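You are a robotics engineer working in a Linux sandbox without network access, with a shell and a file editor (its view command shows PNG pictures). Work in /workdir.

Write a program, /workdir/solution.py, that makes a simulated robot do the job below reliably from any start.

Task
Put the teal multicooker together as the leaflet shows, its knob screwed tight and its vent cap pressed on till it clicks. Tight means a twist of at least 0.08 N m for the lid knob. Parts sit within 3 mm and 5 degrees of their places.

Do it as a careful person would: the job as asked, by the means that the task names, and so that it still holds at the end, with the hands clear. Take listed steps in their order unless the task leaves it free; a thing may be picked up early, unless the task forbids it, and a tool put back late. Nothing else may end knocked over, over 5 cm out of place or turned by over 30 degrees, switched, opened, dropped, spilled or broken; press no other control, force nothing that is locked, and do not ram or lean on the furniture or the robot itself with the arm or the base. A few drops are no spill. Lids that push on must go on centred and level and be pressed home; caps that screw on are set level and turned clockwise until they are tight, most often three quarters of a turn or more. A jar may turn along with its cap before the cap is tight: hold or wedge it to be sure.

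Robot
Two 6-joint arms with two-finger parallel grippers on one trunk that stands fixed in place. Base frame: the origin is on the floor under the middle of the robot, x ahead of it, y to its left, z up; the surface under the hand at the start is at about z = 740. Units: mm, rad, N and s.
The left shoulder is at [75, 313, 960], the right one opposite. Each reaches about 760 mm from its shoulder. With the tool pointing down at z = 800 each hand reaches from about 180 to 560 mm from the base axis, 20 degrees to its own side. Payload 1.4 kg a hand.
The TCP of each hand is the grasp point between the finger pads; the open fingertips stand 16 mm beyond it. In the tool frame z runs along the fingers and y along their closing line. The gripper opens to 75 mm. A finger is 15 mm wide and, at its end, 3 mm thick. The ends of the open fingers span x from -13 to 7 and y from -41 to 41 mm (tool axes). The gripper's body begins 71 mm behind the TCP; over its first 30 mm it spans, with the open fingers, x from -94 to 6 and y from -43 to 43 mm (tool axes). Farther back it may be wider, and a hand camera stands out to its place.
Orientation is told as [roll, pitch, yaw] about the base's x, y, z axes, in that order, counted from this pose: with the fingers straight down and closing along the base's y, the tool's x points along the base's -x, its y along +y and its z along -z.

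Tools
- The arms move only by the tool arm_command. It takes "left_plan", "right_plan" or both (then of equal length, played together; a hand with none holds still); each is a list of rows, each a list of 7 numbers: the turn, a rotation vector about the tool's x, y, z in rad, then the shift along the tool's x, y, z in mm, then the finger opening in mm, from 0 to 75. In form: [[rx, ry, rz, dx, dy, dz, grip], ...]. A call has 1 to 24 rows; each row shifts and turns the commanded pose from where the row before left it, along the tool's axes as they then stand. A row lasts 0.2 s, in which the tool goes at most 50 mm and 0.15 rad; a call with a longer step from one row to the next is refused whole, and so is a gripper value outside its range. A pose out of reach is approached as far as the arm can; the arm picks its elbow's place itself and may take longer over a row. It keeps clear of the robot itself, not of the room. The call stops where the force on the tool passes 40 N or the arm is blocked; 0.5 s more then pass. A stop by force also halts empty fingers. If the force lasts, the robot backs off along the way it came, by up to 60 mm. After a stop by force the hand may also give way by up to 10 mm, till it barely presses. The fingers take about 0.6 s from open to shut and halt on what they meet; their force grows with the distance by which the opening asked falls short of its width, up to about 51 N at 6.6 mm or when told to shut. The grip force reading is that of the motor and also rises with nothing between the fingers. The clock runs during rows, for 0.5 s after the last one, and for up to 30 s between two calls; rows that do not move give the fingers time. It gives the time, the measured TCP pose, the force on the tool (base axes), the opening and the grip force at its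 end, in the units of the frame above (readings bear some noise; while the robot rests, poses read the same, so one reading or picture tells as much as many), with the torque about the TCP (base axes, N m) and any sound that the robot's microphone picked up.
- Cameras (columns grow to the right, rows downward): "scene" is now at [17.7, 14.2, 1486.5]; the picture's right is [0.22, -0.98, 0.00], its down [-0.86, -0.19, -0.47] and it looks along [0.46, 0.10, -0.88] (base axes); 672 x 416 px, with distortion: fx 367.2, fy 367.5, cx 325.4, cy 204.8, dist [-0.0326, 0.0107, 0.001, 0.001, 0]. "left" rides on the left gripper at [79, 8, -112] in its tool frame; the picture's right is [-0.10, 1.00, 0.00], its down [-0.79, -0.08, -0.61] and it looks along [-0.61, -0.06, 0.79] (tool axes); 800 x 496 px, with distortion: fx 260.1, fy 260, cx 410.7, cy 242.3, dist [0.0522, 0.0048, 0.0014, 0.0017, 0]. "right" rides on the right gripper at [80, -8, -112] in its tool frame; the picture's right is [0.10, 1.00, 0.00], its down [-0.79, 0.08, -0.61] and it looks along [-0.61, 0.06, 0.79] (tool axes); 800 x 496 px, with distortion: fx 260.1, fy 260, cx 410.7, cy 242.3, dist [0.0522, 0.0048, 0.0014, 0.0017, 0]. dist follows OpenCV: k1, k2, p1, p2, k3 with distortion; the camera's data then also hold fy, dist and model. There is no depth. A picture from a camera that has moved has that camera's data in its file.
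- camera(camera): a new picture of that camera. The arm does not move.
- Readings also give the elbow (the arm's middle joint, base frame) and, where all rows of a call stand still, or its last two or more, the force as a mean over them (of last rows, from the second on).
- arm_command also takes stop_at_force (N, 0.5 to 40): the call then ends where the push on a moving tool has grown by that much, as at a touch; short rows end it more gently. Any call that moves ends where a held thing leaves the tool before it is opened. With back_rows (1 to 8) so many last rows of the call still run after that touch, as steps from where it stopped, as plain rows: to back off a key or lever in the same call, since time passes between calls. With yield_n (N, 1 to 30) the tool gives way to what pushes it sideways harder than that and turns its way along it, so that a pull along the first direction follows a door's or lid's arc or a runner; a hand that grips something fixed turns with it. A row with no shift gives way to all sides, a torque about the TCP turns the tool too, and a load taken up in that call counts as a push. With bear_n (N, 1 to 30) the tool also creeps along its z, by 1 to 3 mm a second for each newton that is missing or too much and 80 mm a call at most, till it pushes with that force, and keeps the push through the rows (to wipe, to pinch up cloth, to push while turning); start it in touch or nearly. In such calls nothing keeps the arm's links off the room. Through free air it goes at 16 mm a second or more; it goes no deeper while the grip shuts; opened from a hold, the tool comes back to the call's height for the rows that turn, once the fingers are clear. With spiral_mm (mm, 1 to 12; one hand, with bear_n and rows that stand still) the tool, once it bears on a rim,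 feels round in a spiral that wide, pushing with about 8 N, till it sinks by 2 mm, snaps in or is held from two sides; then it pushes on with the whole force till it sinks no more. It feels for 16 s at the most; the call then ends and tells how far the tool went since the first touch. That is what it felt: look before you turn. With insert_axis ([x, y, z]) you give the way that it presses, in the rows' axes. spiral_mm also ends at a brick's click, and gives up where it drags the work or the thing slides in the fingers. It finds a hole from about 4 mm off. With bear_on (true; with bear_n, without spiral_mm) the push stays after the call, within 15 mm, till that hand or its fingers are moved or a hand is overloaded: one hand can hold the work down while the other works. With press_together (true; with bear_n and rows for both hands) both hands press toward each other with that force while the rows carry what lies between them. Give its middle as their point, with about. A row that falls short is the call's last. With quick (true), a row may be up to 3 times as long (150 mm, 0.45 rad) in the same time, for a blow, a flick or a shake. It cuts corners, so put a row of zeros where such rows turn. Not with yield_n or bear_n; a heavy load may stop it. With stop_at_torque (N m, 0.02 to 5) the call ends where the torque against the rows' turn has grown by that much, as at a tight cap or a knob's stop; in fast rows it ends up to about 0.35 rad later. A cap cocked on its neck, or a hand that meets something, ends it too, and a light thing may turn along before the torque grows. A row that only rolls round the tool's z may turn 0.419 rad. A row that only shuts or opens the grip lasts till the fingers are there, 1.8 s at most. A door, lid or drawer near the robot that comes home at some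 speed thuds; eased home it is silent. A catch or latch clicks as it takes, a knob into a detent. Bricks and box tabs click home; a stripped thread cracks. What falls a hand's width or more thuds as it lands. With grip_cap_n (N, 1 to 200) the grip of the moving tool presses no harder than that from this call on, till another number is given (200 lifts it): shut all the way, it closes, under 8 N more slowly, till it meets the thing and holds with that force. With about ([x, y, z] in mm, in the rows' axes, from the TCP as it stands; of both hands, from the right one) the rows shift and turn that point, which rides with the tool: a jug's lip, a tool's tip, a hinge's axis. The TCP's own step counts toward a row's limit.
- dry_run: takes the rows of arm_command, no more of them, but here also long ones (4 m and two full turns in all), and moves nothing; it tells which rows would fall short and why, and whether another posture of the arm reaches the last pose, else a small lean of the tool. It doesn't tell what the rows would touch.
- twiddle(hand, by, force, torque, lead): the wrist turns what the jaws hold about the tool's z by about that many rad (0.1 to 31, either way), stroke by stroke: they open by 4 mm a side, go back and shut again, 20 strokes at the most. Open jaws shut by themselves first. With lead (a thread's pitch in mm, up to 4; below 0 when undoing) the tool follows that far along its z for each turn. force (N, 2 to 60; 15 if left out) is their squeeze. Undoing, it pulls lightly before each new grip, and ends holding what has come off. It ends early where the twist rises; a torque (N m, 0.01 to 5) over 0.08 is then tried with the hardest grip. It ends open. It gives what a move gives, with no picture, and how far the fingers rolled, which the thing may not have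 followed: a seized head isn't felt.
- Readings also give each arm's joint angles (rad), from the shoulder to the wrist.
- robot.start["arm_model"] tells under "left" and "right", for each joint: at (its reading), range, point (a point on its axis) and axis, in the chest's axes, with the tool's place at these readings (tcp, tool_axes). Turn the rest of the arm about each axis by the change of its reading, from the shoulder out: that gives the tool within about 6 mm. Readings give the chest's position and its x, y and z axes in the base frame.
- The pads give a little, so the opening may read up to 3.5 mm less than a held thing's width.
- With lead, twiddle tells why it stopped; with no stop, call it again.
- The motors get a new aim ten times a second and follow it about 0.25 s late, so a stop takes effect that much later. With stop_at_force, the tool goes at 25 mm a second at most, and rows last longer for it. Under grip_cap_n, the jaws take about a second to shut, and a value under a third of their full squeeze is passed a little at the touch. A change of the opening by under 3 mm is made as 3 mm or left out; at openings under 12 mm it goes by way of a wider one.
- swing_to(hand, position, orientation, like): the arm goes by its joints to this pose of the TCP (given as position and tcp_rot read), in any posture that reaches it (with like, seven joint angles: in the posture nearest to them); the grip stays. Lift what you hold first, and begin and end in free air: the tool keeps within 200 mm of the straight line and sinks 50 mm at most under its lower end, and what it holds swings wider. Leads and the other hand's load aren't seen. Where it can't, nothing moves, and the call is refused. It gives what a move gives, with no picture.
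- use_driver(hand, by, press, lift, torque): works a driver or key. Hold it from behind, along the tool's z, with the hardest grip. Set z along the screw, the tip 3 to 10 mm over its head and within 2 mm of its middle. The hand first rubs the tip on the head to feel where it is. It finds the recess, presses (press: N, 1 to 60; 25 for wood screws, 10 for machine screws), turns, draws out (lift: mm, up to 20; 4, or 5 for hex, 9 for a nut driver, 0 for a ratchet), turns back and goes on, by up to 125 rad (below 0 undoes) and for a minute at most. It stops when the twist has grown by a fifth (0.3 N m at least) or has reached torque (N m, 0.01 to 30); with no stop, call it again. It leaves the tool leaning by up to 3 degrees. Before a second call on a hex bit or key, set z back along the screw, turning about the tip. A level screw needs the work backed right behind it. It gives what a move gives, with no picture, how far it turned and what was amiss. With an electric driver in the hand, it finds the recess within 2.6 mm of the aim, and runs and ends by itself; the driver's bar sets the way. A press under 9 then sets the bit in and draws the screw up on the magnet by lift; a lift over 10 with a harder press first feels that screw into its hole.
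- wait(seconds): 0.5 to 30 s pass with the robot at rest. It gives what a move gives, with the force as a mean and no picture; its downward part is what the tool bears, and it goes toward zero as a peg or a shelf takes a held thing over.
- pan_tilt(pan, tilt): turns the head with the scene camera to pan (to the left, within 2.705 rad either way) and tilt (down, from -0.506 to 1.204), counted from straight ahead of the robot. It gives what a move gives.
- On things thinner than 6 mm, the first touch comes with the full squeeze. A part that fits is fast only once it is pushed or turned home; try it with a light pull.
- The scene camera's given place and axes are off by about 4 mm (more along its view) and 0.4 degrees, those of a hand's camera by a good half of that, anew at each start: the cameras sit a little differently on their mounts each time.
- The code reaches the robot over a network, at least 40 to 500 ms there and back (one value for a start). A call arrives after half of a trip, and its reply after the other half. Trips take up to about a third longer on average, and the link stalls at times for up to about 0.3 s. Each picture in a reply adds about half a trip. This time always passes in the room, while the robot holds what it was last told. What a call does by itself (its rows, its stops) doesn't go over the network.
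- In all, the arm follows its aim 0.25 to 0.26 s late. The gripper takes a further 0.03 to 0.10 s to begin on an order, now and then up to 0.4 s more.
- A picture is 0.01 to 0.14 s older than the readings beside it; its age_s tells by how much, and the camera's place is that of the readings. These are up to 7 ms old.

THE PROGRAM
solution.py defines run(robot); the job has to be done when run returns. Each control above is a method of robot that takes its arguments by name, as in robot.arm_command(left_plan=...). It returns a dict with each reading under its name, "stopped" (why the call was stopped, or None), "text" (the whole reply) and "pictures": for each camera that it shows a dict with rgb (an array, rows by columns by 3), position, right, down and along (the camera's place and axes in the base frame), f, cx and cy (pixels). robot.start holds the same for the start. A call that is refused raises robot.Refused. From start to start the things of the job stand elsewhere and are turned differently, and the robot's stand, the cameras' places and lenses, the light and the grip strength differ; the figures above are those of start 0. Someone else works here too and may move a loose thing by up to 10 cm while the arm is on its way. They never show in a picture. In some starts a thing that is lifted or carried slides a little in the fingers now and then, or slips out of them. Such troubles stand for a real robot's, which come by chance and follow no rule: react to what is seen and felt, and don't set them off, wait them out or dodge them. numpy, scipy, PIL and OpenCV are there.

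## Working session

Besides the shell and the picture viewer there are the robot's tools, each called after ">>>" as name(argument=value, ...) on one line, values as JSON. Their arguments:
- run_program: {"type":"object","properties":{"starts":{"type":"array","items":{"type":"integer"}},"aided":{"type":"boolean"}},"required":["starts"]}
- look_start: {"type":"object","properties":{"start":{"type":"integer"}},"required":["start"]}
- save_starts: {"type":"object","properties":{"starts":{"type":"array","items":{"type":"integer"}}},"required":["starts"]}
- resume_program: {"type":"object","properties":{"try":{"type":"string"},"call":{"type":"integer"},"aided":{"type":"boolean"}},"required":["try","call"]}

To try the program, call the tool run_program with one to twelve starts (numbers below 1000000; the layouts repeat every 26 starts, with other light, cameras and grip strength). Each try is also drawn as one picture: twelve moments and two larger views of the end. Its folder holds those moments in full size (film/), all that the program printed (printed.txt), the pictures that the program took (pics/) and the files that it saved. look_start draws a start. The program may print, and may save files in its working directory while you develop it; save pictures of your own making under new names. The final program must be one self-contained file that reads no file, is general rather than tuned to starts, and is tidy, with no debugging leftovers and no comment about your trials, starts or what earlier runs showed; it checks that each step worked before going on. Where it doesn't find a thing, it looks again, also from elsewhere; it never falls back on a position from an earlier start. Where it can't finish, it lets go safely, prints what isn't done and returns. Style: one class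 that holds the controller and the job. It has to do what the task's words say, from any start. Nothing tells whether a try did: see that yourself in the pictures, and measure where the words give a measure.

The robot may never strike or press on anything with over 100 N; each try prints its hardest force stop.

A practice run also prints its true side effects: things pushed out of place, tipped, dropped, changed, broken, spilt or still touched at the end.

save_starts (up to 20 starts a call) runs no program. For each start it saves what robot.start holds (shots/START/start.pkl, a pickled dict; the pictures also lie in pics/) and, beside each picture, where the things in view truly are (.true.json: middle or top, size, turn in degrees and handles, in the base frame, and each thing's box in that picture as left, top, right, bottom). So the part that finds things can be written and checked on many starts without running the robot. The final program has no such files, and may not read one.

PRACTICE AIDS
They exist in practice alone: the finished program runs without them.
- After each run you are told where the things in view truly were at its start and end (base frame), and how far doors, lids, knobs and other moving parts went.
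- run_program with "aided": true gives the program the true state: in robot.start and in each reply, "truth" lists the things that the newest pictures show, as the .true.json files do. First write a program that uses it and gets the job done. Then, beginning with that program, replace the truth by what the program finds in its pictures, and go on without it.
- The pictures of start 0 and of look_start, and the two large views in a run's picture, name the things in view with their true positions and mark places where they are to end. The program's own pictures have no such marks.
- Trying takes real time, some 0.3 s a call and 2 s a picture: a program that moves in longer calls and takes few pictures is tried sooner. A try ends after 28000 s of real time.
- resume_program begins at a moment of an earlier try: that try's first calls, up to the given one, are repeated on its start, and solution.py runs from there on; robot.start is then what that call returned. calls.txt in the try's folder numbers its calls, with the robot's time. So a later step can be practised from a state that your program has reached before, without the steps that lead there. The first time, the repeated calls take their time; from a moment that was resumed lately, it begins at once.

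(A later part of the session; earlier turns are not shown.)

```bash
cd /workdir && sed -n 1,345p src/b_see.py
```

```text
Setback = RuntimeError


class Assembler:
    """The controller and the job."""

    def __init__(self, robot):
        self.robot = robot
        self.random = np.random.default_rng(0)
        self.bounds = None
        self.gains = {}
        self.heard = ""
        self.searched = False
        self.front_lead = 0.0
        self.arms = {hand: self.make_arm(hand, robot.start) for hand in HANDS}
        self.parts = {name: self.make_part(name, 54 + 6 * i + np.arange(6)) for i, name in enumerate(SHAPES)}
        self.start_filter()

    def make_part(self, name, rows):
        """pose is None while the part is lost or merged into the lid, and last is where it was before. aimed tells
        whether its turn is sure, enough is the share of its edges that a close look has to show, and refuted lists
        the places where that failed."""
        return SimpleNamespace(
            name=name, rows=rows, shape=SHAPES[name], grips=GRIPS[name], period=PERIODS.get(name, 0.0), pose=None,
            last=None, refuted=[], riders=[], holder=None, aimed=False, seated=False, merged=False, proud=0.0,
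            play=1.7, enough=0.5 if name == "pot" else 0.55,
            failures={key: np.zeros(len(self.TILTS)) for key in itertools.product(HANDS, (False, True))})

    # ------------------------------------------------------------ the arms

    def make_arm(self, hand, start):
        """The arm's dimensions from its model: a turning base, three joints in one plane and a wrist."""
        model, joints = start["arm_model"][hand], [0, 1, 3, 4, 5, 6]
        at, limits, points, axes = (np.array(model[key], float)[joints] for key in ("at", "range", "point", "axis"))
        points = points + start["chest position"]
        tool = frame(np.add(model["tcp"], start["chest position"]),
                     Rotation.from_matrix(np.transpose(model["tool_axes"])).as_matrix())
        heading = np.arctan2(-axes[1, 0], axes[1, 1])
        plane = upright(points[0], heading)
        flat = carry(invert(plane), points)
        along = (points[5] - points[4]) @ axes[4]
        wrist = points[4] + along * axes[4]
        links = np.diff(np.vstack([flat[1:4], carry(invert(plane), [wrist])]), axis=0)
        arm = SimpleNamespace(
            hand=hand, rows=24 * HANDS.index(hand) + np.arange(24), base=points[0], shoulder=flat[1] * [1, 0, 1],
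            lengths=norm(links), wrist=carry(invert(tool), [wrist])[0], signs=np.ones(6), zeros=np.zeros(6),
            limits=limits, held=None, opening=40.0, bias=np.zeros(6), push=0.0, skew=np.zeros(3))
        arm.signs[[0, 4, 5]] = np.sign([axes[0, 2], axes[4] @ plane[:3, 0], axes[5] @ tool[:3, 2]])
        arm.zeros = at - self.joints_for(arm, tool)
        self.take_readings(arm, start)
        arm.aim = arm.joints
        arm.mount = invert(arm.read) @ self.given_pose(start["pictures"][hand])
        return arm

    @staticmethod
    def links_at(arm, joints):
        """The frames at base, shoulder, elbow, forearm's end, wrist and TCP."""
        angles = (joints - arm.zeros) * arm.signs
        steps = [arm.base, arm.shoulder, *np.outer(arm.lengths, UP)]
        poses = [np.eye(4)]
        for k, axis in enumerate((2, 1, 1, 1, 0)):
            poses.append(poses[-1] @ frame(steps[k], turn(np.multiply.outer(angles[..., k], np.eye(3)[axis]))))
        poses.append(poses[-1] @ upright((0, 0, 0), angles[..., 5]) @ frame(-arm.wrist))
        return np.stack(poses[1:], axis=-3)

    @staticmethod
    def joints_for(arm, tool):
        """The joint angles that put the TCP at a pose; NaN where it is out of reach."""
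        wrist = carry(tool, [arm.wrist])[..., 0, :] - arm.base
        heading = np.arctan2(wrist[..., 1], wrist[..., 0])
        axes = turn(np.multiply.outer(-heading, UP)) @ tool[..., :3, :3]
        pitch = np.arctan2(axes[..., 0, 2], axes[..., 2, 2]) % (2 * np.pi)
        lean = -np.arcsin(np.clip(axes[..., 1, 2], -1, 1))
        roll = np.arctan2(axes[..., 1, 0], axes[..., 1, 1])
        upper, fore, last = arm.lengths
        out = np.hypot(wrist[..., 0], wrist[..., 1]) - arm.shoulder[0] - last * np.sin(pitch)
        high = wrist[..., 2] - arm.shoulder[2] - last * np.cos(pitch)
        with np.errstate(invalid="ignore"):
            elbow = np.arccos((out ** 2 + high ** 2 - upper ** 2 - fore ** 2) / (2 * upper * fore))
        shoulder = np.arctan2(out, high) - np.arctan2(fore * np.sin(elbow), upper + fore * np.cos(elbow))
        return np.stack([heading, shoulder, elbow, pitch - shoulder - elbow, lean, roll], -1) * arm.signs + arm.zeros

    def take_readings(self, arm, reply):
        """arm.skew is by how much the TCP that follows from a picture's data differs from that of a reply."""
        axes = Rotation.from_euler("xyz", reply[arm.hand + "_tcp_rot"]).as_matrix() @ FINGERS_DOWN
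        self.set_read_pose(arm, frame(reply[arm.hand + "_position"], axes) @ frame(arm.skew))
        arm.gap = reply[arm.hand + "_finger_gap"]

    def set_read_pose(self, arm, pose):
        joints = self.joints_for(arm, pose)
        if np.isfinite(joints).all():
            arm.joints = joints
        arm.read = pose

    # ---------------------------------------------------------- the filter
    # Rows of an arm: joint offsets, base error, camera mount error, and a wobble of the hand that is
    # forgotten as the arm moves. Then the scene camera's error, and the error of each part's pose.

    WOBBLE = np.array([0.6, 0.6, 0.6, 0.003, 0.003, 0.003])
    ARM_ERRORS = np.r_[0.007, 0.008, 0.008, 0.05, 0.035, 0.05, 15, 15, 6, 0.005, 0.005, 0.005,
                       2.5, 2.5, 3.0, 0.004, 0.004, 0.004, WOBBLE]

    def start_filter(self):
        self.errors = np.zeros(54)
        self.cover = np.diag(np.r_[self.ARM_ERRORS, self.ARM_ERRORS, 4, 4, 7, 0.007, 0.007, 0.007,
                                   np.zeros(6 * len(self.parts))] ** 2)
        for arm in self.arms.values():
            arm.seen_at = arm.joints
            slope = self.slope_of(lambda: self.tool(arm), arm.rows)
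            self.update(slope, np.diag([1 / 6.0 ** 2] * 3 + [0] * 3), np.zeros(6), np.zeros((6, 6)))

    def doubt_arm(self, arm, share):
        """Takes back some of what was learnt about the arm: so much of its first uncertainty is added."""
        self.cover[arm.rows[:12], arm.rows[:12]] += (share * self.ARM_ERRORS[:12]) ** 2

    def true_links(self, arm, joints):
        error = self.errors[arm.rows]
        links = self.base_error(arm) @ self.links_at(arm, joints + error[:6])
        links[..., 5, :, :] = links[..., 5, :, :] @ twist(error[18:])
        return links

    def base_error(self, arm):
        return frame(arm.base) @ twist(self.errors[arm.rows[6:12]]) @ frame(-arm.base)

    def tool(self, arm):
        """Where the TCP truly is."""
        return self.true_links(arm, arm.joints)[5]

    def joints_to_reach(self, arm, tool):
        """The joint readings at which the TCP truly is at this pose."""
        error = self.errors[arm.rows]
        return self.joints_for(arm, invert(self.base_error(arm)) @ tool @ invert(twist(error[18:]))) - error[:6]

    def place_of(self, part):
        return self.tool(part.holder) @ part.pose if part.holder else part.pose

    def eye_of(self, view):
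        if view.arm is None:
            return view.given @ twist(self.errors[48:54])
        return self.tool(view.arm) @ view.arm.mount @ twist(self.errors[view.arm.rows[12:18]])

    def slope_of(self, pose_now, rows):
        """How a pose changes, in its own axes, with these rows of the errors."""
        slope, back = np.zeros((6, len(self.cover))), invert(pose_now())
        for row in rows:
            self.errors[row] += 1e-4
            slope[:, row] = twist_of(back @ pose_now()) / 1e-4
            self.errors[row] -= 1e-4
        return slope

    def update(self, slope, information, pull, noise):
        shared = self.cover @ slope.T
        gain = shared @ np.linalg.inv(np.eye(6) + information @ (slope @ shared + noise))
        change = gain @ pull
        self.cover -= gain @ information @ shared.T
        self.cover = (self.cover + self.cover.T) / 2
        self.errors += change[:54]
        for part in self.known_parts():
            part.pose = part.pose @ twist(change[part.rows])

    def known_parts(self):
        return [part for part in self.parts.values() if part.pose is not None]

    def load_of(self, part):
        """The part and all that is seated on it."""
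        load = {part.name: part}
        for other in self.known_parts():
            if other.seated and not other.holder and SEATS[other.name].under in load:
                load[other.name] = other
        return list(load.values())

    def allow(self, part, spread):
        """Allows that the part, with all that is on it, has made a move of this covariance."""
        moves = np.zeros((len(self.cover), 6))
        for other in self.load_of(part):
            moves[other.rows] = adjoint(invert(other.pose) @ part.pose)
            moves[other.rows[5]] *= bool(other.period)
        self.cover += moves @ spread @ moves.T

    def loosen(self, part, shift, tilt=0.0, yaw=0.0, rise=0.0):
        self.allow(part, np.diag([shift, shift, rise, tilt, tilt, yaw * bool(part.period)]) ** 2)

    def rest(self, part):
        """Takes it as given that the part lies level on its seat."""
        seat = SEATS[part.name]
        under = self.parts[seat.under]
        relative = invert(under.pose) @ part.pose
        wanted = upright(seat.place + part.proud * UP, yaw_of(relative))
        slope = np.zeros((6, len(self.cover)))
        slope[:, part.rows], slope[:, under.rows] = np.eye(6), -adjoint(invert(relative))
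        information = np.diag([1 / 3, 1 / 3, 1 / (0.25 + seat.proud / 4), 1 / 0.003, 1 / 0.003, 0]) ** 2
        self.update(slope, information, information @ twist_of(invert(relative) @ wanted), np.zeros((6, 6)))

    def put(self, part, pose, shift, holder=None, **doubt):
        """Starts the part's estimate anew; a held part's pose is told in the tool's frame."""
        part.pose, part.holder = pose, holder
        self.cover[part.rows, :] = self.cover[:, part.rows] = 0
        self.loosen(part, shift, **doubt)

    def hand_over(self, part, holder):
        """Tells the part's pose from now on in this arm's tool frame, or with None in the base frame."""
        arm, old = holder or part.holder, part.pose

        def pose_now():
            return (invert(self.tool(arm)) if holder else self.tool(arm)) @ old

        change = np.eye(len(self.cover))
        change[part.rows] += self.slope_of(pose_now, arm.rows)
        self.cover = change @ self.cover @ change.T
        part.pose, part.holder, arm.held = pose_now(), holder, holder and part

    # -------------------------------------------------------- the pictures

    @staticmethod
    def given_pose(picture):
        axes = np.array([picture[key] for key in ("right", "down", "along")], float).T
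        return frame(picture["position"], Rotation.from_matrix(axes).as_matrix())

    @staticmethod
    def pixels(view, points):
        """Pixels of points in the camera's frame; far off the picture for those that it cannot see."""
        depth = np.maximum(points[..., 2], 1e-3)
        x, y = points[..., 0] / depth, points[..., 1] / depth
        k1, k2, p1, p2 = view.dist[:4]
        square = np.minimum(x * x + y * y, 4.0)
        scale = 1 + k1 * square + k2 * square ** 2
        bent = np.stack([x * scale + 2 * p1 * x * y + p2 * (square + 2 * x * x),
                         y * scale + 2 * p2 * x * y + p1 * (square + 2 * y * y)], -1)
        return np.where(square[..., None] < 4, bent * view.focal + view.centre, -1000.0)

    @staticmethod
    def sample(image, pixels):
        flat = pixels.reshape(len(pixels), -1, 2).astype(np.float32)
        return cv2.remap(image, flat, None, cv2.INTER_LINEAR).reshape(pixels.shape[:-1] + image.shape[2:])

    def make_view(self, camera, picture):
        view = SimpleNamespace(
            camera=camera, arm=self.arms.get(camera), given=self.given_pose(picture), dist=picture["dist"],
            focal=np.array([picture["f"], picture["fy"]]), centre=np.array([picture["cx"], picture["cy"]]))
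        if view.arm:
            read = view.given @ invert(view.arm.mount)
            view.arm.skew += 0.6 * np.clip((invert(view.arm.read) @ read)[:3, 3], -1, 1)
            self.set_read_pose(view.arm, read)
            self.forget_wobble(view.arm)
        rgb = picture["rgb"].astype(np.float32)
        view.open = self.open_pixels(view, rgb.shape[:2])
        view.rgb = rgb * self.white_balance(view, rgb)
        view.slopes = []
        for blur in (0.7, 2.0):
            smooth = cv2.GaussianBlur(self.opponents(view.rgb), (0, 0), blur)
            view.slopes.append([cv2.Sobel(smooth, -1, *way, scale=(0.5 + 0.7 * blur) / 8) for way in ((1, 0), (0, 1))])
        return view

    @staticmethod
    def opponents(rgb):
        """Brightness, yellow against blue, and green against red."""
        mix = np.array([[1 / 3, 0.75, -1.1], [1 / 3, 0.75, 1.1], [1 / 3, -1.5, 0]], np.float32)
        return rgb.astype(np.float32) @ mix

    @staticmethod
    def warmth(rgb):
        return (rgb[..., 0] - rgb[..., 2]) / (rgb[..., 0] + rgb[..., 2] + 30)

    def forget_wobble(self, arm):
        kept = 0.97 * np.exp(-np.abs(arm.joints - arm.seen_at).sum() / 0.5)
        rows, arm.seen_at = arm.rows[18:], arm.joints
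        self.errors[rows] *= kept
        self.cover[rows, :] *= kept
        self.cover[:, rows] *= kept
        self.cover[rows, rows] += (1 - kept ** 2) * self.WOBBLE ** 2

    def open_pixels(self, view, size):
        """1 where the picture isn't covered by an arm; the camera's own fingers are left to the ray casts."""
        grid = np.stack(np.meshgrid(np.arange(1.5, size[1], 4), np.arange(1.5, size[0], 4)), -1)
        bent = ((grid - view.centre) / view.focal).reshape(-1, 1, 2)
        flat = cv2.undistortPoints(bent, np.eye(3), np.array(view.dist))
        rays = np.c_[flat[:, 0], np.ones(len(flat))]
        rays = rays @ self.eye_of(view)[:3, :3].T / norm(rays)[:, None]
        eye, hidden = self.eye_of(view)[:3, 3], np.zeros(len(rays), bool)
        for arm in self.arms.values():
            if arm is view.arm:
                tool = self.tool(arm)
                hidden |= np.isfinite(first_hit(RAIL, carry(invert(tool), [eye])[0], rays @ tool[:3, :3])[0])
            else:
                balls, radii = self.balls_of(arm, arm.joints, arm.gap)
                hidden |= (rays @ (balls - eye).T > np.sqrt(np.abs(norm(balls - eye) ** 2 - (radii + 10) ** 2))).any(1)
        mask = 1 - hidden.reshape(grid.shape[:2]).astype(np.float32)
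        mask[[0, -1]] = mask[:, [0, -1]] = 0
        return cv2.resize(mask, size[::-1])

    def white_balance(self, view, rgb):
        """Gains that give the bare table its usual colour."""
        x0, y0, y1 = (self.bounds.front, self.bounds.right, self.bounds.left) if self.bounds else (320, -400, 450)
        spots = table_grid(np.arange(x0 + 15, x0 + 380, 15), np.arange(y0 + 15, y1, 15))
        eye = self.eye_of(view)
        pixels = self.pixels(view, carry(invert(eye), spots))
        bare = (self.sample(view.open, pixels) > 0.9) & (self.cast(view, spots - eye[:3, 3])[1] == WOOD)
        colours = self.sample(rgb, pixels)[bare]
        gains = self.gains.get(view.camera, np.ones(3))
        warmth = self.warmth(colours * gains)
        if len(colours) > 40 and (np.percentile(warmth, 80) > 0.15 or view.camera not in self.gains):
            wood = colours[np.abs(warmth - np.percentile(warmth, 80)) < 0.035]
            gains = self.gains[view.camera] = COLOURS[WOOD] / np.maximum(np.median(wood, 0), 20)
        return gains.astype(np.float32)

    def cast(self, view, rays, bodies=None):
        """Depth and colour of what the camera should see along rays given in the base frame."""
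        eye, rays = self.eye_of(view)[:3, 3], rays / norm(rays)[:, None]
        if bodies is None:
            bodies = [(part.shape, self.place_of(part)) for part in self.known_parts()]
        if view.arm:
            bodies = bodies + [(FINGER, self.finger_pose(view.arm, side)) for side in (-1, 1)]
        depth, colour = np.full(len(rays), np.inf), np.full(len(rays), WOOD)
        for shape, pose in bodies:
            back = invert(pose)
            reach, paint = first_hit(shape, carry(back, [eye])[0], rays @ back[:3, :3].T)
            depth, colour = np.minimum(depth, reach), np.where(reach < depth, paint, colour)
        return depth, colour

    def finger_pose(self, arm, side):
        return self.tool(arm) @ frame((0, side * arm.gap / 2, 0), np.diag([1, side, 1]))

    # ------------------------------------------------ fitting parts to edges

    def edges_of(self, view, part, pose):
        """The part's edges that the camera sees at this pose, with the change of colour to expect at each."""
        eye = self.eye_of(view)
        relative = invert(eye) @ pose
        scale = norm(carry(relative, [part.shape.middle])[0]) / view.focal[0]
        points, directions = outline_points(part.shape, invert(relative)[:3, 3], max(3.5 * scale, 1.5))
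        inside = self.sample(view.open, self.pixels(view, carry(relative, points))) > 0.9
        points, directions = points[inside], directions[inside]
        rays = carry(pose, points) - eye[:3, 3]
        across = np.cross(directions @ pose[:3, :3].T, rays)
        across *= (norm(rays) / np.maximum(norm(across), 1e-9) / view.focal[0])[:, None]
        bodies = [(other.shape, pose if other is part else self.place_of(other)) for other in self.known_parts()]
        if part.pose is None:
            bodies += [(part.shape, pose)] + [(rider.shape, pose @ place) for rider, place in part.riders]
        fan = np.vstack([rays + step * across for step in (-1.8, -0.3, 0.3, 1.8)])
        depth, colour = (a.reshape(4, -1) for a in self.cast(view, fan, bodies))
        behind = depth[1:3] - norm(rays)
        keep = (behind.max(0) > -1.2) & (behind.min(0) < 0.6 + 2 * scale) & (colour != ROBOT).all(0)
        keep &= (colour[0] == colour[1]) & (colour[2] == colour[3])
```

```bash
cd /workdir && cat src/c_find.py src/e_move.py
```

```text
    # ------------------------------------------------------- finding parts

    CELL = 2.5
    PLAN = np.stack(np.meshgrid(np.arange(100, 1000, CELL), np.arange(-800, 850, CELL), [TABLE_Z], indexing="ij"),
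                    -1)[:, :, 0]

    def plan_view(self, view):
        """The picture laid on the table's plane: for each colour, from -1 (not it) to 1 (it), 0 where hidden."""
        pixels = self.pixels(view, carry(invert(self.eye_of(view)), self.PLAN))
        rgb = self.sample(cv2.GaussianBlur(view.rgb, (0, 0), 0.6), pixels)
        light, warm = rgb.mean(-1), self.warmth(rgb)
        teal = (rgb[..., 1] - rgb[..., 0]) / (rgb[..., 1] + rgb[..., 0] + 30)

        def above(value, level, width):
            return np.clip((value - level) / width, -1, 1)

        plain = np.minimum(above(-warm, -0.185, 0.04), above(-teal, -0.08, 0.04))
        maps = {WOOD: np.minimum.reduce([above(warm, 0.185, 0.04), above(teal, -0.25, 0.05), above(light, 60, 20)]),
                TEAL: above(teal, 0.06, 0.06), RED: above(-teal, 0.25, 0.1),
                BLACK: np.minimum(above(-light, -85, 25), above(-np.abs(teal), -0.2, 0.05)),
                **dict.fromkeys((WHITE, STEEL, LINING), np.minimum(plain, above(light, 85, 25))),
                GREY: np.minimum.reduce([plain, above(light, 40, 15), above(-light, -140, 30)]),
                SHADE: np.minimum(plain, above(-light, -160, 30)), "seen": 1.0}
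        seen = self.sample(view.open, pixels)
        return {colour: (value * seen).astype(np.float32) for colour, value in maps.items()}

    def find_table(self, maps):
        """The table's front and side edges, where the wood ends."""
        xs, ys = self.PLAN[:, 0, 0], self.PLAN[0, :, 1]

        def steps(profile):
            return np.convolve(profile, np.r_[np.ones(8), 0, -np.ones(8)], "same")

        wood = np.maximum(maps[WOOD], 0)
        front = xs[np.where((xs > 170) & (xs < 420), steps(wood[:, np.abs(ys - 50) < 400].mean(1)), -np.inf).argmax()]
        across = steps(wood[(xs > front) & (xs < front + 400)].mean(0))
        likely = (np.abs(np.subtract.outer(ys, ys) - TABLE_WIDTH) < 25) & (np.abs(ys + 500) < 150)
        pairs = np.where(likely, -np.subtract.outer(across, across), -np.inf)
        left, right = ys[list(np.unravel_index(pairs.argmax(), pairs.shape))]
        return SimpleNamespace(front=front, right=right, left=left)

    def clear_known(self, view, maps):
        """The maps without what the known parts cover, and without the background around the table."""
        seen = self.cast(view, self.PLAN.reshape(-1, 3) - self.eye_of(view)[:3, 3])[1].reshape(self.PLAN.shape[:2])
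        free = cv2.erode((seen == WOOD).astype(np.float32), np.ones((3, 3)))
        x, y, table = self.PLAN[..., 0], self.PLAN[..., 1], self.bounds
        top = (x > table.front) & (x < table.front + 490) & (y > table.right) & (y < table.left)
        around = {colour: np.minimum(value, 0.3) for colour, value in maps.items()}
        around.update({WOOD: 0, "seen": maps["seen"]})
        return {colour: np.where(top, value, around[colour]) * free for colour, value in maps.items()}

    def match(self, view, maps, shape, pose, reach):
        """Slides the part's outline over the maps around a pose. Returns the best score, up to 1, and its pose."""
        eye, origin = self.eye_of(view)[:3, 3], self.PLAN[0, 0, :2]
        corners = carry(pose, shape.corners)
        if corners[:, 2].max() > eye[2] - 40:
            return -1.0, pose
        shadow = eye[:2] + (corners[:, :2] - eye[:2]) * ((eye[2] - TABLE_Z) / (eye[2] - corners[:, 2:]))
        steps, size = int(reach / self.CELL), np.array(self.PLAN.shape[:2])
        low = np.clip(((shadow.min(0) - origin) / self.CELL).astype(int) - 5, steps, size - steps)
        high = np.clip(((shadow.max(0) - origin) / self.CELL).astype(int) + 7, steps, size - steps)
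        if (high - low).min() < 8:
            return -1.0, pose
        patch = self.PLAN[low[0]:high[0], low[1]:high[1]]
        rays = (patch.reshape(-1, 3) - eye) @ pose[:3, :3]
        depth, colour = first_hit(shape, carry(invert(pose), [eye])[0], rays / norm(rays)[:, None])
        body, colour = np.isfinite(depth).reshape(patch.shape[:2]), colour.reshape(patch.shape[:2])
        if not body.any():
            return -1.0, pose
        rim = (cv2.dilate(body.astype(np.uint8), np.ones((9, 9))) > 0) & ~body
        paints = np.unique(colour[body])
        weights = {paint: body & (colour == paint) for paint in paints}
        total = sum(np.sqrt(weight.sum()) for weight in weights.values())
        weights = {paint: 0.7 * weight / np.sqrt(weight.sum()) / total for paint, weight in weights.items()}
        weights[WOOD] = 0.3 * rim / max(rim.sum(), 1)
        window = np.s_[low[0] - steps:high[0] + steps, low[1] - steps:high[1] + steps]
        scores = sum(cv2.matchTemplate(maps[paint][window], weight.astype(np.float32), cv2.TM_CCORR)
                     for paint, weight in weights.items())
        seen = cv2.matchTemplate(maps["seen"][window], sum(weights.values()).astype(np.float32), cv2.TM_CCORR)
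        scores /= np.maximum(seen, 0.65)
        scale = self.CELL * (eye[2] - corners[:, 2].mean()) / (eye[2] - TABLE_Z)
        moves = (np.stack(np.indices(scores.shape), -1) - steps) * scale
        x, y, table = pose[0, 3] + moves[..., 0], pose[1, 3] + moves[..., 1], self.bounds
        scores[(x < table.front) | (x > table.front + 465) | (y < table.right) | (y > table.left)] = -1
        best = np.unravel_index(scores.argmax(), scores.shape)
        return float(scores[best]), shifted(pose, (*moves[best], 0))

    def search(self, view, maps, part):
        """The poses on the table where the part may stand, the best first."""
        table, step = self.bounds, 130 if view.arm is None else 70
        cells = table_grid(np.arange(table.front + step / 2, table.front + 460, step),
                           np.arange(table.right + step / 2, table.left + step / 2, step))
        rough_yaws = (0, 90 * DEG) if part.name == "paddle" else (0,)
        rough = sorted((self.match(view, maps, part.shape, upright(cell, yaw), 0.65 * step)
                        for cell in cells for yaw in rough_yaws), key=lambda found: -found[0])
        places = []
        for score, pose in rough:
            if score > max(0.05, rough[0][0] - 0.3) and all(norm(pose[:3, 3] - p) > 25 for p in places):
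                places.append(pose[:3, 3])
        yaws = np.arange(0, part.period, 15 * DEG) if part.period and part.name != "lid" else [0.0]
        if part.riders:
            yaws = yaw_of(part.last) + np.arange(-4, 5) * 15 * DEG
        found = [max((self.match(view, maps, part.shape, upright(place, yaw), 15) for yaw in yaws),
                     key=lambda found: found[0]) for place in places[:3]]
        return sorted(found, key=lambda found: -found[0])

    def sightings(self, view, maps, part):
        """The fits of the part on the table that its colours and edges bear out."""
        cover = np.diag([5, 5, 0, 0, 0, 8 * DEG * bool(part.period)]) ** 2 + self.MODEL_NOISE
        for score, pose in self.search(view, maps, part):
            refuted = sum(norm(pose[:2, 3] - place) < 25 for place in part.refuted) > 1
            fit = score > part.enough - 0.25 and not refuted and self.fit(view, part, pose, cover)
            if fit and fit.share > part.enough and score + fit.share > part.enough + 0.5:
                yield score + fit.share, part, fit

    def find_parts(self, view):
        """Looks for the parts whose places aren't known: first those that no other can pass for, the surest first."""
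        maps = self.plan_view(view)
        if self.bounds is None:
            self.bounds = self.find_table(maps)
        small = ("cap", "knob", "cup", "paddle")
        for names in (("cooker", "pot", "rack", "lid"), ("basket",), small, small):
            missing = [part for part in self.missing() if part.name in names]
            free = self.clear_known(view, maps) if missing else None
            found = [entry for part in missing for entry in self.sightings(view, free, part)]
            for _, part, fit in sorted(found, key=lambda entry: -entry[0]):
                if part.pose is None and not self.overlaps(part, fit.pose):
                    self.adopt(view, part, fit)
        for part in self.missing():
            if part.last is not None and part.name in SEATS and self.parts[SEATS[part.name].under].pose is not None:
                self.find_on_seat(view, part)

    def find_on_seat(self, view, part):
        """Looks whether a part that was lost has come to lie on its seat, or askew above it."""
        seat, place = SEATS[part.name], self.seat_of(part)
        turned = 15 * DEG * (part.name in ("cup", "paddle"))
        cover = np.diag([6, 6, 7, 7 * DEG, 7 * DEG, turned]) ** 2 + self.MODEL_NOISE
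        fits = [self.fit(view, part, upright(place[:3, 3] + rise * UP, yaw_of(part.last)), cover)
                for rise in np.arange(0, seat.entry + 12, 6)]
        fit = max((fit for fit in fits if fit and fit.share > 0.7), key=lambda fit: fit.support, default=None)
        if fit and norm((part.last - place)[:2, 3]) < 100:
            self.put(part, fit.pose, 3.0, tilt=2 * DEG, yaw=5 * DEG, rise=3.0)
            part.aimed, part.proud = not part.period, seat.proud
            part.seated = tilt_of(fit.pose) < 5 * DEG and fit.pose[2, 3] - place[2, 3] < seat.proud + 4
            if part.seated:
                self.rest(part)

    def overlaps(self, part, pose):
        """Whether the part could not stand there because of a part that is known."""
        def girth(shape):
            return np.abs(shape.corners[shape.corners[:, 2] < 25, 1]).max()

        return any(norm(other.pose[:2, 3] - pose[:2, 3]) < girth(part.shape) + girth(other.shape) - 8
                   for other in self.known_parts() if not other.holder and other is not part)

    def adopt(self, view, part, fit):
        """Takes a fit of a part that stands on the table as its new estimate."""
        pose = upright((*fit.pose[:2, 3], TABLE_Z), yaw_of(fit.pose))
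        for rider, place in part.riders:
            self.put(rider, pose @ place, 1.0, tilt=0.2 * DEG, yaw=2 * DEG, rise=0.3)
        self.put(part, pose, 30.0, yaw=10 * DEG * (part.name != "lid"))
        self.update(self.slope_in_view(view, part), fit.information, fit.pull - fit.information @ fit.change,
                    self.model_noise(view, part, fit.pose))
        if part.name == "cooker" and not part.riders:
            self.front_lead = 0.0
            self.check_front(view)
        part.aimed, part.riders = not part.period or part.name == "cooker" or bool(part.riders), []

    # -------------------------------------------------------------- moving
    # arm.aim is the command in joint angles. It runs ahead of the readings by what the arm's push
    # needs, and by a bias that is learnt from each free move's miss.

    STIFFNESS = np.array([80e3, 80e3, 80e3, 10e3, 10e3, 10e3])
    PARKED = np.array([0.0, -0.35, 1.25, 1.1, np.pi / 2, 0.0])

    def call(self, control, **arguments):
        try:
            reply = getattr(self.robot, control)(**arguments)
        except self.robot.Refused as refusal:
            raise Setback(f"the robot refused {control}: {refusal}") from refusal
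        self.heard += reply.get("heard") or ""
        for arm in self.arms.values():
            self.take_readings(arm, reply)
        return reply

    def command(self, arm, aims):
        """Runs a row to each aim, and checks that the hand still has its part. False if they were cut short."""
        steps = self.steps_between(arm, np.vstack([arm.aim, aims])).round(9)
        rows = [[*step, float(arm.opening)] for step in steps.tolist()]
        reply = self.call("arm_command", **{arm.hand + "_plan": rows})
        arm.aim, complete = aims[-1], not reply["stopped"] and "out of reach" not in reply["text"]
        if not complete:
            arm.aim, arm.bias, arm.push = arm.joints, np.zeros(6), max(arm.push, 0.0)
        if arm.held and not arm.opening and arm.gap < 1.2:
            self.lose(arm)
        return complete

    def lose(self, arm):
        part, arm.push, arm.bias = arm.held, 0.0, np.zeros(6)
        self.hand_over(part, None)
        if part.seated:
            self.loosen(part, 2.0, tilt=2 * DEG, yaw=5 * DEG, rise=3.0)
        else:
            self.forget(part)
        raise Setback(f"the {part.name} slipped out of the fingers")

    def send(self, arm, aims, pace):
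        """Leads the command through joint angles, at about so many mm a row. False if it was cut short."""
        corners = np.vstack([arm.aim, aims])
        fine = along(corners, np.linspace(0, 1, 12 * len(corners) - 11))
        steps = self.steps_between(arm, fine)
        gone = np.r_[0, np.cumsum(np.maximum(norm(steps[:, 3:]), 330 * norm(steps[:, :3])) + 1e-9)]
        time = np.linspace(0, 1, int(gone[-1] / pace) + 2)
        eased = time - 0.55 * np.sin(2 * np.pi * time) / (2 * np.pi)
        aims = along(fine, np.interp(eased * gone[-1], gone, np.linspace(0, 1, len(fine))))
        return all(self.command(arm, aims[first:first + 24]) for first in range(1, len(aims), 24))

    def steps_between(self, arm, joints):
        poses = self.links_at(arm, joints)[:, 5]
        steps = invert(poses[:-1]) @ poses[1:]
        return np.c_[turn_of(steps[:, :3, :3]), steps[:, :3, 3]]

    def working_point(self, arm):
        """The point of the tool's frame that has to be put exactly: the held part's foot, or the pads."""
        return arm.held.pose[:3, 3] if arm.held else PAD

    def give(self, arm, joints):
        """How far the joints give way to each newton that bears down on the working point."""
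        nudged = joints[..., None, :] + 1e-3 * np.vstack([np.zeros(6), np.eye(6)])
        heights = carry(self.links_at(arm, nudged)[..., 5, :, :], [self.working_point(arm)])[..., 0, 2]
        return (heights[..., 1:] - heights[..., :1]) / 1e-3 / self.STIFFNESS

    def hardest_push(self, arm, joints):
        """The most that the arm can bear down with before its command is too far ahead of it."""
        sag = (self.links_at(arm, joints + self.give(arm, joints)) - self.links_at(arm, joints))[..., 5, :3, :]
        return np.minimum(105 / norm(sag[..., 3]), 0.48 / norm(norm(sag[..., :3])))

    def drive(self, arm, path, pace=28.0, learn=True):
        """Moves through joint readings, allowing for friction and load."""
        path = np.atleast_2d(path)
        if not np.isfinite(path).all():
            raise Setback("a pose is out of reach")
        aims = np.clip(path + arm.bias + arm.push * self.give(arm, path), *(arm.limits + [0.01, -0.01]).T)
        arrived = self.send(arm, aims, pace)
        if arrived and learn:
            arm.bias = arm.bias + 0.6 * np.clip(path[-1] - arm.joints, -0.04, 0.04)
        return arrived

    def slide(self, arm, tool, pace=12.0, learn=True):
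        """Moves the TCP straight to a true pose."""
        start = self.tool(arm)
        count = int(norm(tool[:3, 3] - start[:3, 3]) / 25 + norm(turn_of(start[:3, :3].T @ tool[:3, :3])) / 0.2) + 1
        poses = np.array([between(start, tool, (k + 1) / count) for k in range(count)])
        return self.drive(arm, self.joints_to_reach(arm, poses), pace, learn)

    def miss(self, arm, tool):
        """How far the working point lies from where it would be with the TCP at this pose."""
        point = [self.working_point(arm)]
        return (carry(self.tool(arm), point) - carry(tool, point))[0]

    def settle(self, arm, tool, within, tries=6):
        """Corrects the pose till the working point is within so many mm sideways."""
        for attempt in range(tries):
            miss = self.miss(arm, tool)
            twisted = norm(turn_of(self.tool(arm)[:3, :3].T @ tool[:3, :3]))
            if norm(miss[:2]) < within * (1 + 0.1 * attempt) and abs(miss[2]) < 1.0 + within and twisted < 0.02:
                return
            if attempt >= 2 and norm(miss) > 12 or not self.slide(arm, tool):
                raise Setback(f"the {arm.hand} hand is held up")

    def travel(self, arm, joints):
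        """Moves through free air to these joint readings, with the other arm out of the way."""
        if not np.isfinite(joints).all():
            raise Setback("a pose is out of reach")
        for other in self.arms.values():
            if other is not arm:
                self.park(other)
        arrived = self.drive(arm, self.route(arm, joints), 20.0 if arm.held else 28.0)
        if not arrived or norm(self.miss(arm, self.true_links(arm, joints)[5])) > 30:
            raise Setback(f"the {arm.hand} arm was stopped on its way")

    def park(self, arm):
        """Lifts the arm out of the way and out of the scene camera's sight."""
        if np.abs(arm.joints - self.PARKED).max() > 0.1:
            self.drive(arm, self.route(arm, self.PARKED) if self.bounds else self.PARKED)

    def set_fingers(self, arm, opening):
        arm.opening = opening
        self.command(arm, [arm.aim] * 2)

    def look(self, camera, *wanted):
        """Takes a picture and measures the parts in it. view.shares tells how well each was seen. The bare lid's
        outline doesn't show when it has turned, so its vent is sought each time."""
        view = self.make_view(camera, self.robot.camera(camera=camera)["pictures"][camera])
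        if view.arm and not view.arm.held and np.trace(self.cover[np.ix_(*[view.arm.rows[12:15]] * 2)]) > 1.5:
            self.measure_fingers(view)
        view.shares = self.measure_all(view, {part.name for part in wanted})
        if self.front_lead < 100 and (view.shares.get("cooker") or 0) > 0.6:
            self.check_front(view)
        for part in {part.name: part for part in wanted}.values():
            bare_lid = part.name == "lid" and not self.parts["cap"].seated
            if view.shares[part.name] and (bare_lid or not part.aimed and not part.holder):
                self.measure_yaw(view, part)
        return view
```

```bash
cd /workdir && cat src/f_job.py src/z_run.py
```

```text
    # -------------------------------------------------- taking and setting

    LOOKOUTS = [(heading, reach, roll) for reach, roll in ((250, 0), (300, 80), (300, -80)) for heading in (0, 45)]

    def missing(self):
        return [part for part in self.parts.values() if part.pose is None and not part.seated]

    def forget(self, part):
        """Drops the part's estimate. What is seated on it comes back with it."""
        load = self.load_of(part)
        part.riders = [(rider, invert(part.pose) @ rider.pose) for rider in load[1:]]
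        part.last, part.seated, self.searched = part.pose, False, False
        for lost in load:
            lost.pose = None

    def survey(self, *needed):
        """Looks over the table from the head and, for parts that it misses, from the hands."""
        for arm in self.arms.values():
            self.park(arm)
        view = self.look("scene")
        for name, share in view.shares.items():
            if share is not None and share < 0.5 and not self.parts[name].seated:
                self.forget(self.parts[name])
        self.find_parts(view)
        for (heading, reach, roll), (arm, inward) in itertools.product(self.LOOKOUTS, zip(self.arms.values(), (-1, 1))):
            if not self.missing() or self.searched and all(part.pose is not None for part in needed):
                break
            lookout = upright((reach, 0, TABLE_Z + 250), inward * roll * DEG) @ frame(axes=FINGERS_DOWN)
            joints = self.joints_to_reach(arm, upright(arm.base * [1, 1, 0], inward * heading * DEG) @ lookout)
            easy = not arm.held and self.strain(arm, joints) < 4
            if easy and self.gaps_to_room(*self.balls_of(arm, joints, arm.gap)) > 15:
                self.travel(arm, joints)
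                self.find_parts(self.look(arm.hand))
        self.searched = True
        for part in needed:
            if part.pose is None:
                part.enough, part.refuted = max(part.enough - 0.04, 0.35), []
                raise Setback(f"the {part.name} can't be found")

    def grasp(self, move, hover=None):
        """Closes the fingers on the part. False if it turns out to stand otherwise than was planned for."""
        if not np.isfinite(move.cost):
            raise Setback(f"no hand reaches the {move.part.name}")
        part, arm, grasps = move.part, move.arm, self.grasps_of(move.part)
        grip, grasp, planned = grasps.grips[move.grasp[1]], grasps.tools[move.grasp], part.pose
        rises = [hover, 0.0] if hover else [self.hover_of(part), self.hover_of(part) - 24, 0.0]
        arm.opening = grip.opening
        self.travel(arm, self.joints_to_reach(arm, shifted(planned @ grasp, rises[0] * UP)))
        for rise in rises:
            if rise < rises[0]:
                self.settle(arm, shifted(part.pose @ grasp, rise * UP), 1.5)
            view = self.look(arm.hand, part, *[self.parts["lid"]] * (part.seated and part.name in LID_WITH))
            if view.shares[part.name] is not None and view.shares[part.name] < part.enough:
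                self.doubt(move)
            if abs(wrap(yaw_of(part.pose) - yaw_of(planned))) > 12 * DEG:
                self.back_off(arm, rises[0] - rise)
                return False
        self.settle(arm, part.pose @ grasp, 1.0)
        self.grip(arm, part, grip)
        return True

    def doubt(self, move):
        """The part didn't show where it was expected: it was moved, it is badly lit, or the arm is misjudged."""
        part = move.part
        part.enough = max(part.enough - 0.07, 0.35)
        self.blame(move, False, 2.0)
        self.doubt_arm(move.arm, 0.7)
        if not part.seated:
            part.refuted.append(part.pose[:2, 3])
            self.forget(part)
        raise Setback(f"the {part.name} isn't where it was")

    def blame(self, move, setting, surcharge):
        """Makes the move's arm and tilt dearer for taking its part, or for seating it."""
        alike = np.abs(self.TILTS - self.TILTS[move.grasp[1] % len(self.TILTS)]) < 12 * DEG
        move.part.failures[move.arm.hand, setting] += surcharge * alike

    def take(self, move):
        """Grasps the part and lifts it. False if that has to be planned anew, as when it has slid in the fingers."""
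        part, arm = move.part, move.arm
        if part.holder:
            return True
        if not self.grasp(move):
            return False
        arm.push, part.seated, place, held = WEIGHTS.get(part.name, 0.0), False, self.place_of(part), part.pose
        lifted = shifted(self.tool(arm), self.lift_of(part) * UP)
        for _ in range(3):
            if not self.slide(arm, lifted) or abs(self.miss(arm, lifted)[2]) < 4:
                break
        self.watch(arm)
        slid = norm(carry(part.pose @ invert(held), [PAD]) - PAD) > 6 or abs(arm.gap - arm.width) > 3
        if slid and place[2, 3] < TABLE_Z + 10:
            self.set_down(arm, upright((*place[:2, 3], TABLE_Z), yaw_of(place)))
        return bool(part.holder)

    def back_off(self, arm, height):
        """Lifts the hand straight up, as far as the arm reaches."""
        path = self.joints_to_reach(arm, frame(np.outer(np.linspace(0, height, 5), UP)) @ self.tool(arm))
        self.drive(arm, path[np.isfinite(path).all(1)], 12.0)

    def grip(self, arm, part, grip):
        self.set_fingers(arm, 0)
        if not grip.width - 4 < arm.gap < grip.width + 4.5 or arm.gap < 1:
            self.set_fingers(arm, grip.opening)
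            self.loosen(part, 4.0)
            raise Setback(f"the grasp on the {part.name} missed")
        self.hand_over(part, arm)
        arm.width = arm.gap
        across = np.r_[part.pose[1, :3], 0, 0, 0]
        self.cover[np.ix_(part.rows, part.rows)] += np.outer(across, across)
        self.loosen(part, 0.3, tilt=0.5 * DEG, yaw=3 * DEG, rise=0.3)
        if part.name in ("cup", "paddle"):
            self.square_in_hand(part)
        self.watch(arm)

    def square_in_hand(self, part):
        """Takes it as given that the pads have turned the part till its flat sides lie on them."""
        self.reframe(part, upright((0, 0, 0), wrap(np.arctan2(part.pose[1, 1], part.pose[1, 0]), part.period)))
        closing = part.pose[1, :3]
        face, information = closing.round(), np.zeros((6, 6))
        information[3:, 3:] = np.diag(face == 0) / (0.15 * DEG) ** 2
        self.update(np.eye(len(self.cover))[part.rows], information,
                    information @ np.r_[0, 0, 0, np.cross(face, closing)], np.zeros((6, 6)))

    def watch(self, arm, *others):
        """Measures anew how the part sits in the hand."""
        return self.look(arm.hand, arm.held, *others)

    def tool_for(self, arm, pose):
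        """The TCP's pose that has the held part at this pose; a round part keeps its turn."""
        part = arm.held
        yaw = wrap(yaw_of(self.place_of(part)) - yaw_of(pose))
        yaw = round(yaw / part.period) * part.period if part.period else yaw
        return pose @ upright((0, 0, 0), yaw) @ invert(part.pose)

    def height_over(self, part, place):
        """How far the highest side of the part's foot stands over a place."""
        foot = part.shape.corners[part.shape.corners[:, 2] < part.shape.corners[:, 2].min() + 1] * [1, 1, 0]
        return carry(self.place_of(part), foot)[:, 2].max() - place[2, 3]

    def lower(self, arm, place, height, step, learn=False):
        """Lowers the held part in steps, on the line over its place, to this height or till it is held up."""
        wanted = self.place_of(arm.held)[2, 3] - place[2, 3]
        while height < wanted > self.height_over(arm.held, place) - 8:
            wanted = max(wanted - step, height)
            self.slide(arm, self.tool_for(arm, shifted(place, wanted * UP)), 6.0, learn)

    def carry_to(self, move, place):
        """Carries the held part to a place, turned as the move has it."""
        tool = place @ upright((0, 0, 0), move.yaw) @ invert(move.part.pose)
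        self.travel(move.arm, self.joints_to_reach(move.arm, tool))
        self.allow(move.part, 4 * self.slack_of(move.part))

    def stand_down(self, move):
        """Carries the held part to its spot on the table and stands it there."""
        self.carry_to(move, shifted(move.spot, 20 * UP))
        self.watch(move.arm)
        self.set_down(move.arm, move.spot @ upright((0, 0, 0), move.yaw))

    def set_down(self, arm, spot):
        part = arm.held
        self.settle(arm, self.tool_for(arm, shifted(spot, 8 * UP)), 3.0)
        self.lower(arm, spot, -6.0, 4.0)
        self.release(arm)
        self.put(part, upright((*part.pose[:2, 3], TABLE_Z), yaw_of(part.pose)), 4.0, yaw=3 * DEG)
        self.back_off(arm, self.hover_of(part) - 10)
        self.look(arm.hand, part)

    def insert(self, move):
        """Brings the held part into the rim or onto the pin that takes it; where it is held up, tries beside."""
        part, arm, seat, cooker = move.part, move.arm, SEATS[move.part.name], self.parts["cooker"]
        around = (cooker, self.parts[seat.under])
        self.blame(move, True, 7.0)
        outward = 0.12 * (self.seat_of(part) - cooker.pose)[:3, 3] * [1, 1, 0]
        self.carry_to(move, shifted(self.seat_of(part), outward + (seat.entry + 20) * UP))
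        shares = self.watch(arm, *around).shares
        if max(shares[other.name] or 0 for other in around) < 0.45:
            raise Setback(f"the {seat.under} isn't where it was")
        for attempt in range(6):
            aside = 1.1 * np.sqrt(max(attempt - 1, 0)) * np.array([np.cos(2.4 * attempt), np.sin(2.4 * attempt), 0])
            arm.push = WEIGHTS.get(part.name, 0.0)
            self.settle(arm, self.tool_for(arm, shifted(self.seat_of(part), aside + (seat.entry + 8) * UP)), 2.0)
            self.watch(arm, *around)
            if self.enter(arm, shifted(self.seat_of(part), aside)):
                part.proud = seat.proud
                self.leave_seated(arm)
                return
        arm.push = WEIGHTS.get(part.name, 0.0)
        self.loosen(self.parts[seat.under], 1.5, yaw=3 * DEG)
        self.parts["lid"].aimed &= part.name != "cap"
        self.back_off(arm, self.lift_of(part))
        self.stand_down(self.plan(part, direct=False))
        raise Setback(f"the {part.name} didn't go in")

    def enter(self, arm, place):
        """Lowers the held part from over its seat. False where it is held up on the way. In the cooker's own
        sockets a part can be wiggled without slipping off, and it sinks the last bit by itself."""
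        part, seat = arm.held, SEATS[arm.held.name]
        socket = seat.under == "cooker"
        self.lower(arm, place, seat.entry + 3, 3.0, learn=True)
        self.settle(arm, self.tool_for(arm, shifted(place, (seat.entry + 2.5) * UP)), 0.6, 9)
        inside = max(seat.entry - 7, 2.5)
        self.lower(arm, place, inside, 10.0)
        if self.height_over(part, place) > seat.entry - 3.5:
            self.bear_down(arm, self.tool_for(arm, shifted(place, inside * UP)), 2.0)
        if socket:
            self.wiggle(arm, place, seat.entry - 3.5, (6, 9, 11, 13, 15))
        if self.height_over(part, place) > seat.entry - 2.5:
            return False
        arm.push = 0.0
        if part.name in ("rack", "basket"):
            self.lower(arm, place, 5.0, 20.0, learn=True)
            self.watch(arm, self.parts["cooker"], self.parts[seat.under])
            self.settle(arm, self.tool_for(arm, shifted(self.seat_of(part), 1.8 * UP)), 0.6, 8)
            return self.height_over(part, self.seat_of(part)) < 5
        self.lower(arm, place, seat.proud - 5, 15.0)
        if self.height_over(part, place) > seat.proud + 1.5:
            self.bear_down(arm, self.tool_for(arm, shifted(place, (seat.proud - 5) * UP)), 2.5)
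        if socket:
            self.wiggle(arm, place, 4.0, (6, 9, 11))
        self.bear_down(arm, self.tool(arm), 0.0)
        self.watch(arm, self.parts["cooker"])
        return self.height_over(part, self.seat_of(part)) < seat.proud + (5.5 if socket else 3)

    def wiggle(self, arm, place, height, radii):
        """Bears lightly on the held part and leads the command round in circles, till the part is below this height.
        The joints' friction takes up some 6 mm of each radius."""
        part, angles = arm.held, np.linspace(0, 2.5 * np.pi, 16)
        loop = np.vstack([np.c_[np.cos(angles), np.sin(angles), np.zeros(16)], np.zeros(3)])
        for radius in radii:
            if self.height_over(part, place) < height:
                return
            tool = self.tool_for(arm, shifted(place, (self.place_of(part) - place)[2, 3] * UP - 1.5 * UP))
            arm.push = -3.0
            self.drive(arm, self.joints_to_reach(arm, frame(radius * loop) @ tool), 4.0)

    def release(self, arm):
        """Eases the arm's push and opens the fingers."""
        self.bear_down(arm, self.tool(arm), 0.0)
        self.set_fingers(arm, max(arm.width + 13, 18))
        self.hand_over(arm.held, None)

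    def leave_seated(self, arm, rise=None):
        """Lets go of the part on its seat, and checks from above that it stays there."""
        part, seat = arm.held, SEATS[arm.held.name]
        self.release(arm)
        self.loosen(self.parts[seat.under], 0.5 * (seat.under != "cooker"))
        self.loosen(part, 2.0 if part.name == "rack" else 1.0, tilt=3 * DEG, yaw=1.5 * DEG, rise=3.0)
        self.rest(part)
        part.seated = True
        self.back_off(arm, rise or self.hover_of(part) - 10)
        view = self.look(arm.hand, self.parts["cooker"], self.parts[seat.under], part)
        self.check_seat(view, part)

    def check_seat(self, view, part):
        """Makes sure that no pose off its seat fits the part's picture clearly better."""
        if view.shares[part.name] is not None and view.shares[part.name] < 0.7:
            spread = np.diag([4, 4, 6, 7 * DEG, 7 * DEG, 3 * DEG * bool(part.period)]) ** 2
            fit = self.best_fit(view, part, self.cover_in_view(view, part)[1] + spread, 4)
            if fit and fit.share > max(0.6, view.shares[part.name] + 0.15):
                self.put(part, fit.pose, 2.0, tilt=2 * DEG, yaw=2 * DEG, rise=2.0)
                height = fit.pose[2, 3] - self.seat_of(part)[2, 3]
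                if tilt_of(fit.pose) > 3 * DEG or height > SEATS[part.name].proud + 2.5:
                    part.seated = False
                    raise Setback(f"the {part.name} isn't down in its place")
            elif view.shares[part.name] < 0.3:
                self.forget(part)
                raise Setback(f"the {part.name} didn't stay in its place")

    def bear_down(self, arm, tool, force):
        """Pushes the held part down with this force, the TCP being at about this pose."""
        arm.push = -force
        return self.slide(arm, tool, 8.0, learn=False)

    # ------------------------------------------------------------- the job
    # Each step is repeated till it returns True.

    def stand_cooker(self):
        """Stands the cooker where the arms reach all its seats."""
        cooker = self.parts["cooker"]
        self.survey(cooker)
        move = self.plan_stand()
        if move.spot is not None and self.take(move):
            self.stand_down(move)
        return move.spot is None

    def install(self, part):
        """Makes the next move that brings the part to its seat."""
        self.survey(self.parts["cooker"], part)
        if part.seated and (part.name != "rack" or self.centred(part)):
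            return True
        move = self.plan(part)
        if self.take(move):
            self.heard = ""
            move = self.plan(move.part, direct=move.part is part)
            if move.spot is not None:
                self.stand_down(move)
            else:
                self.insert(move)
        return False

    def centred(self, part, turned=0.0):
        """Whether the part is near enough to the cooker's axis. The demand is eased each time that it fails."""
        near = norm((part.pose - self.parts["cooker"].pose)[:2, 3]) + turned < part.play
        part.play = part.play if near else min(part.play + 0.25, 2.8)
        return near

    def press_cap(self):
        """Presses the cap down, harder and harder, till it clicks."""
        cap = self.parts["cap"]
        if not cap.seated:
            self.install(cap)
            return False
        move = self.plan_press(cap.pose, self.bodies_but(cap))
        if not self.clicked() and self.grasp(move, hover=25):
            arm, tool = move.arm, self.tool(move.arm)
            for force in np.arange(4, min(self.hardest_push(arm, arm.joints), self.CAP_PUSH) + 1, 2.5):
                if self.clicked() or not self.bear_down(arm, tool, force):
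                    break
            self.bear_down(arm, tool, 0.0)
            self.leave_seated(arm)
        if self.clicked():
            self.merge(cap)
        return cap.merged

    def merge(self, part):
        part.pose, part.merged, self.parts["lid"].shape = None, True, LID_WITH[part.name]

    def clicked(self):
        return "snap" in self.heard or "click" in self.heard

    def screw_knob(self):
        """Gives the knob a stroke. It is tight once the lid goes along, though that is pressed hard on its seat."""
        knob, lid = self.parts["knob"], self.parts["lid"]
        if not knob.seated:
            self.install(knob)
            return False
        longest = min(round(24 * knob.proud / KNOB_PITCH) + 3, 11)
        move = self.plan_stroke(knob, upright(knob.pose[:3, 3], yaw_of(knob.pose)), self.bodies_but(knob),
                                range(-longest, -2))
        if not self.grasp(move, hover=25):
            return False
        arm, before, was_seen = move.arm, yaw_of(lid.pose), lid.aimed
        place = upright(self.place_of(knob)[:3, 3], yaw_of(self.place_of(knob)))
        self.bear_down(arm, self.tool(arm), self.KNOB_PUSH)
        tools = place @ upright((0, 0, 0), np.linspace(0, move.yaw, 16)) @ invert(knob.pose)
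        if not self.drive(arm, self.joints_to_reach(arm, tools), 22.0, learn=False):
            raise Setback("the stroke on the knob was stopped")
        lid.aimed, knob.proud = False, max(knob.proud + KNOB_PITCH * move.yaw / (2 * np.pi), 0)
        self.leave_seated(arm, 25)
        down = knob.pose[2, 3] - self.seat_of(knob)[2, 3] < 2
        if was_seen and lid.aimed and down and wrap(yaw_of(lid.pose) - before) < -12 * DEG:
            self.merge(knob)
            lid.grips = LID_BY_KNOB
        return knob.merged

    def square_lid(self):
        """Eases the lid up by its knob and sets it centred, with its vent to the round holder."""
        lid, basket, cooker = (self.parts[name] for name in ("lid", "basket", "cooker"))
        if not lid.seated:
            self.install(lid)
            return False
        angle, aside = wrap(yaw_of(cooker.pose) - yaw_of(lid.pose)), (basket.pose - cooker.pose)[:3, 3] * [1, 1, 0]
        if lid.aimed and self.centred(lid, VENT_X * abs(angle)) and norm(aside) < 2.6:
            return True
        steps = int(np.clip(round(angle / (15 * DEG)), -11, 11))
        move = self.plan_stroke(lid, lid.pose, self.bodies_but(lid), {steps, int(steps / 2) or steps})
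        if not self.grasp(move, hover=25):
            return False
        arm, start = move.arm, self.place_of(lid)
        angle = wrap(yaw_of(cooker.pose) - yaw_of(start))
        angle = angle if abs(angle - move.yaw) < 12 * DEG else move.yaw
        middle = self.seat_of(lid)[:3, 3] * UP + cooker.pose[:3, 3] * [1, 1, 0] - 0.3 * aside
        arm.push = WEIGHTS["lid"]
        for share in np.linspace(0, 1, int(abs(angle) / (40 * DEG)) + 2):
            tool = upright(middle + 2 * UP, yaw_of(start) + share * angle) @ invert(lid.pose)
            self.slide(arm, tool)
        self.settle(arm, tool, 0.5, 10)
        arm.push, lid.aimed = 0.0, False
        self.leave_seated(arm)
        return False

    def steps(self):
        """The job's steps in the leaflet's order, each with the words for it."""
        yield "standing the cooker within reach", self.stand_cooker
        for name in SEATS:
            yield f"putting the {name} in its place", partial(self.install, self.parts[name])
            if name == "cap":
                yield "pressing the cap on", self.press_cap
            if name == "knob":
                yield "screwing the knob tight", self.screw_knob
                yield "setting the lid straight", self.square_lid
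        yield "checking the whole", self.check_all

    def check_all(self):
        """Looks the whole over with the hands clear, and sets right what has shifted."""
        self.survey(self.parts["cooker"])
        self.parts["lid"].play = 3.2
        return all(self.install(self.parts[name]) for name in ("cup", "paddle")) and self.square_lid()

    def recover(self):
        """Lifts the hands out of whatever they are in, and doubts what was learnt about the arms."""
        for arm in self.arms.values():
            if np.abs(arm.joints - self.PARKED).max() > 0.1:
                arm.bias = np.zeros(6)
                if arm.held and arm.held.seated:
                    self.release(arm)
                arm.push = WEIGHTS.get(arm.held.name, 0.0) if arm.held else 0.0
                self.back_off(arm, self.lift_of(arm.held) if arm.held else 30)
                self.doubt_arm(arm, 0.2)

    def complete(self, step):
        """Repeats a step till it is done. False if that takes too many rounds or setbacks."""
        setbacks, shaken = 0, False
        for _ in range(24):
            try:
                if shaken:
                    self.recover()
                shaken = False
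                if step():
                    return True
            except (Setback, ValueError) as setback:
                print(f"Setback: {setback}.")
                setbacks, shaken = setbacks + 1, True
                if setbacks > 6:
                    break
        return False

    def empty_hands(self):
        """Stands what a hand still holds on the table, and lifts both arms away."""
        for arm in self.arms.values():
            if arm.held:
                taking = self.taking_costs(arm.held)
                move = self.plan_relay(arm.held, taking, np.zeros_like(taking))
                if not np.isfinite(move.cost):
                    raise Setback(f"there is no room for the {arm.held.name}")
                self.stand_down(move)
            self.park(arm)
        return True

    def run(self):
        for hand in HANDS:
            self.measure_fingers(self.make_view(hand, self.robot.start["pictures"][hand]))
        self.call("pan_tilt", pan=0.05, tilt=1.0)
        steps = list(self.steps())
        while steps and self.complete(steps[0][1]):
            steps.pop(0)
        self.complete(self.empty_hands)
        print("Not done: " + ", ".join(words for words, _ in steps) + "." if steps else "The multicooker is together.")


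def run(robot):
    Assembler(robot).run()
```

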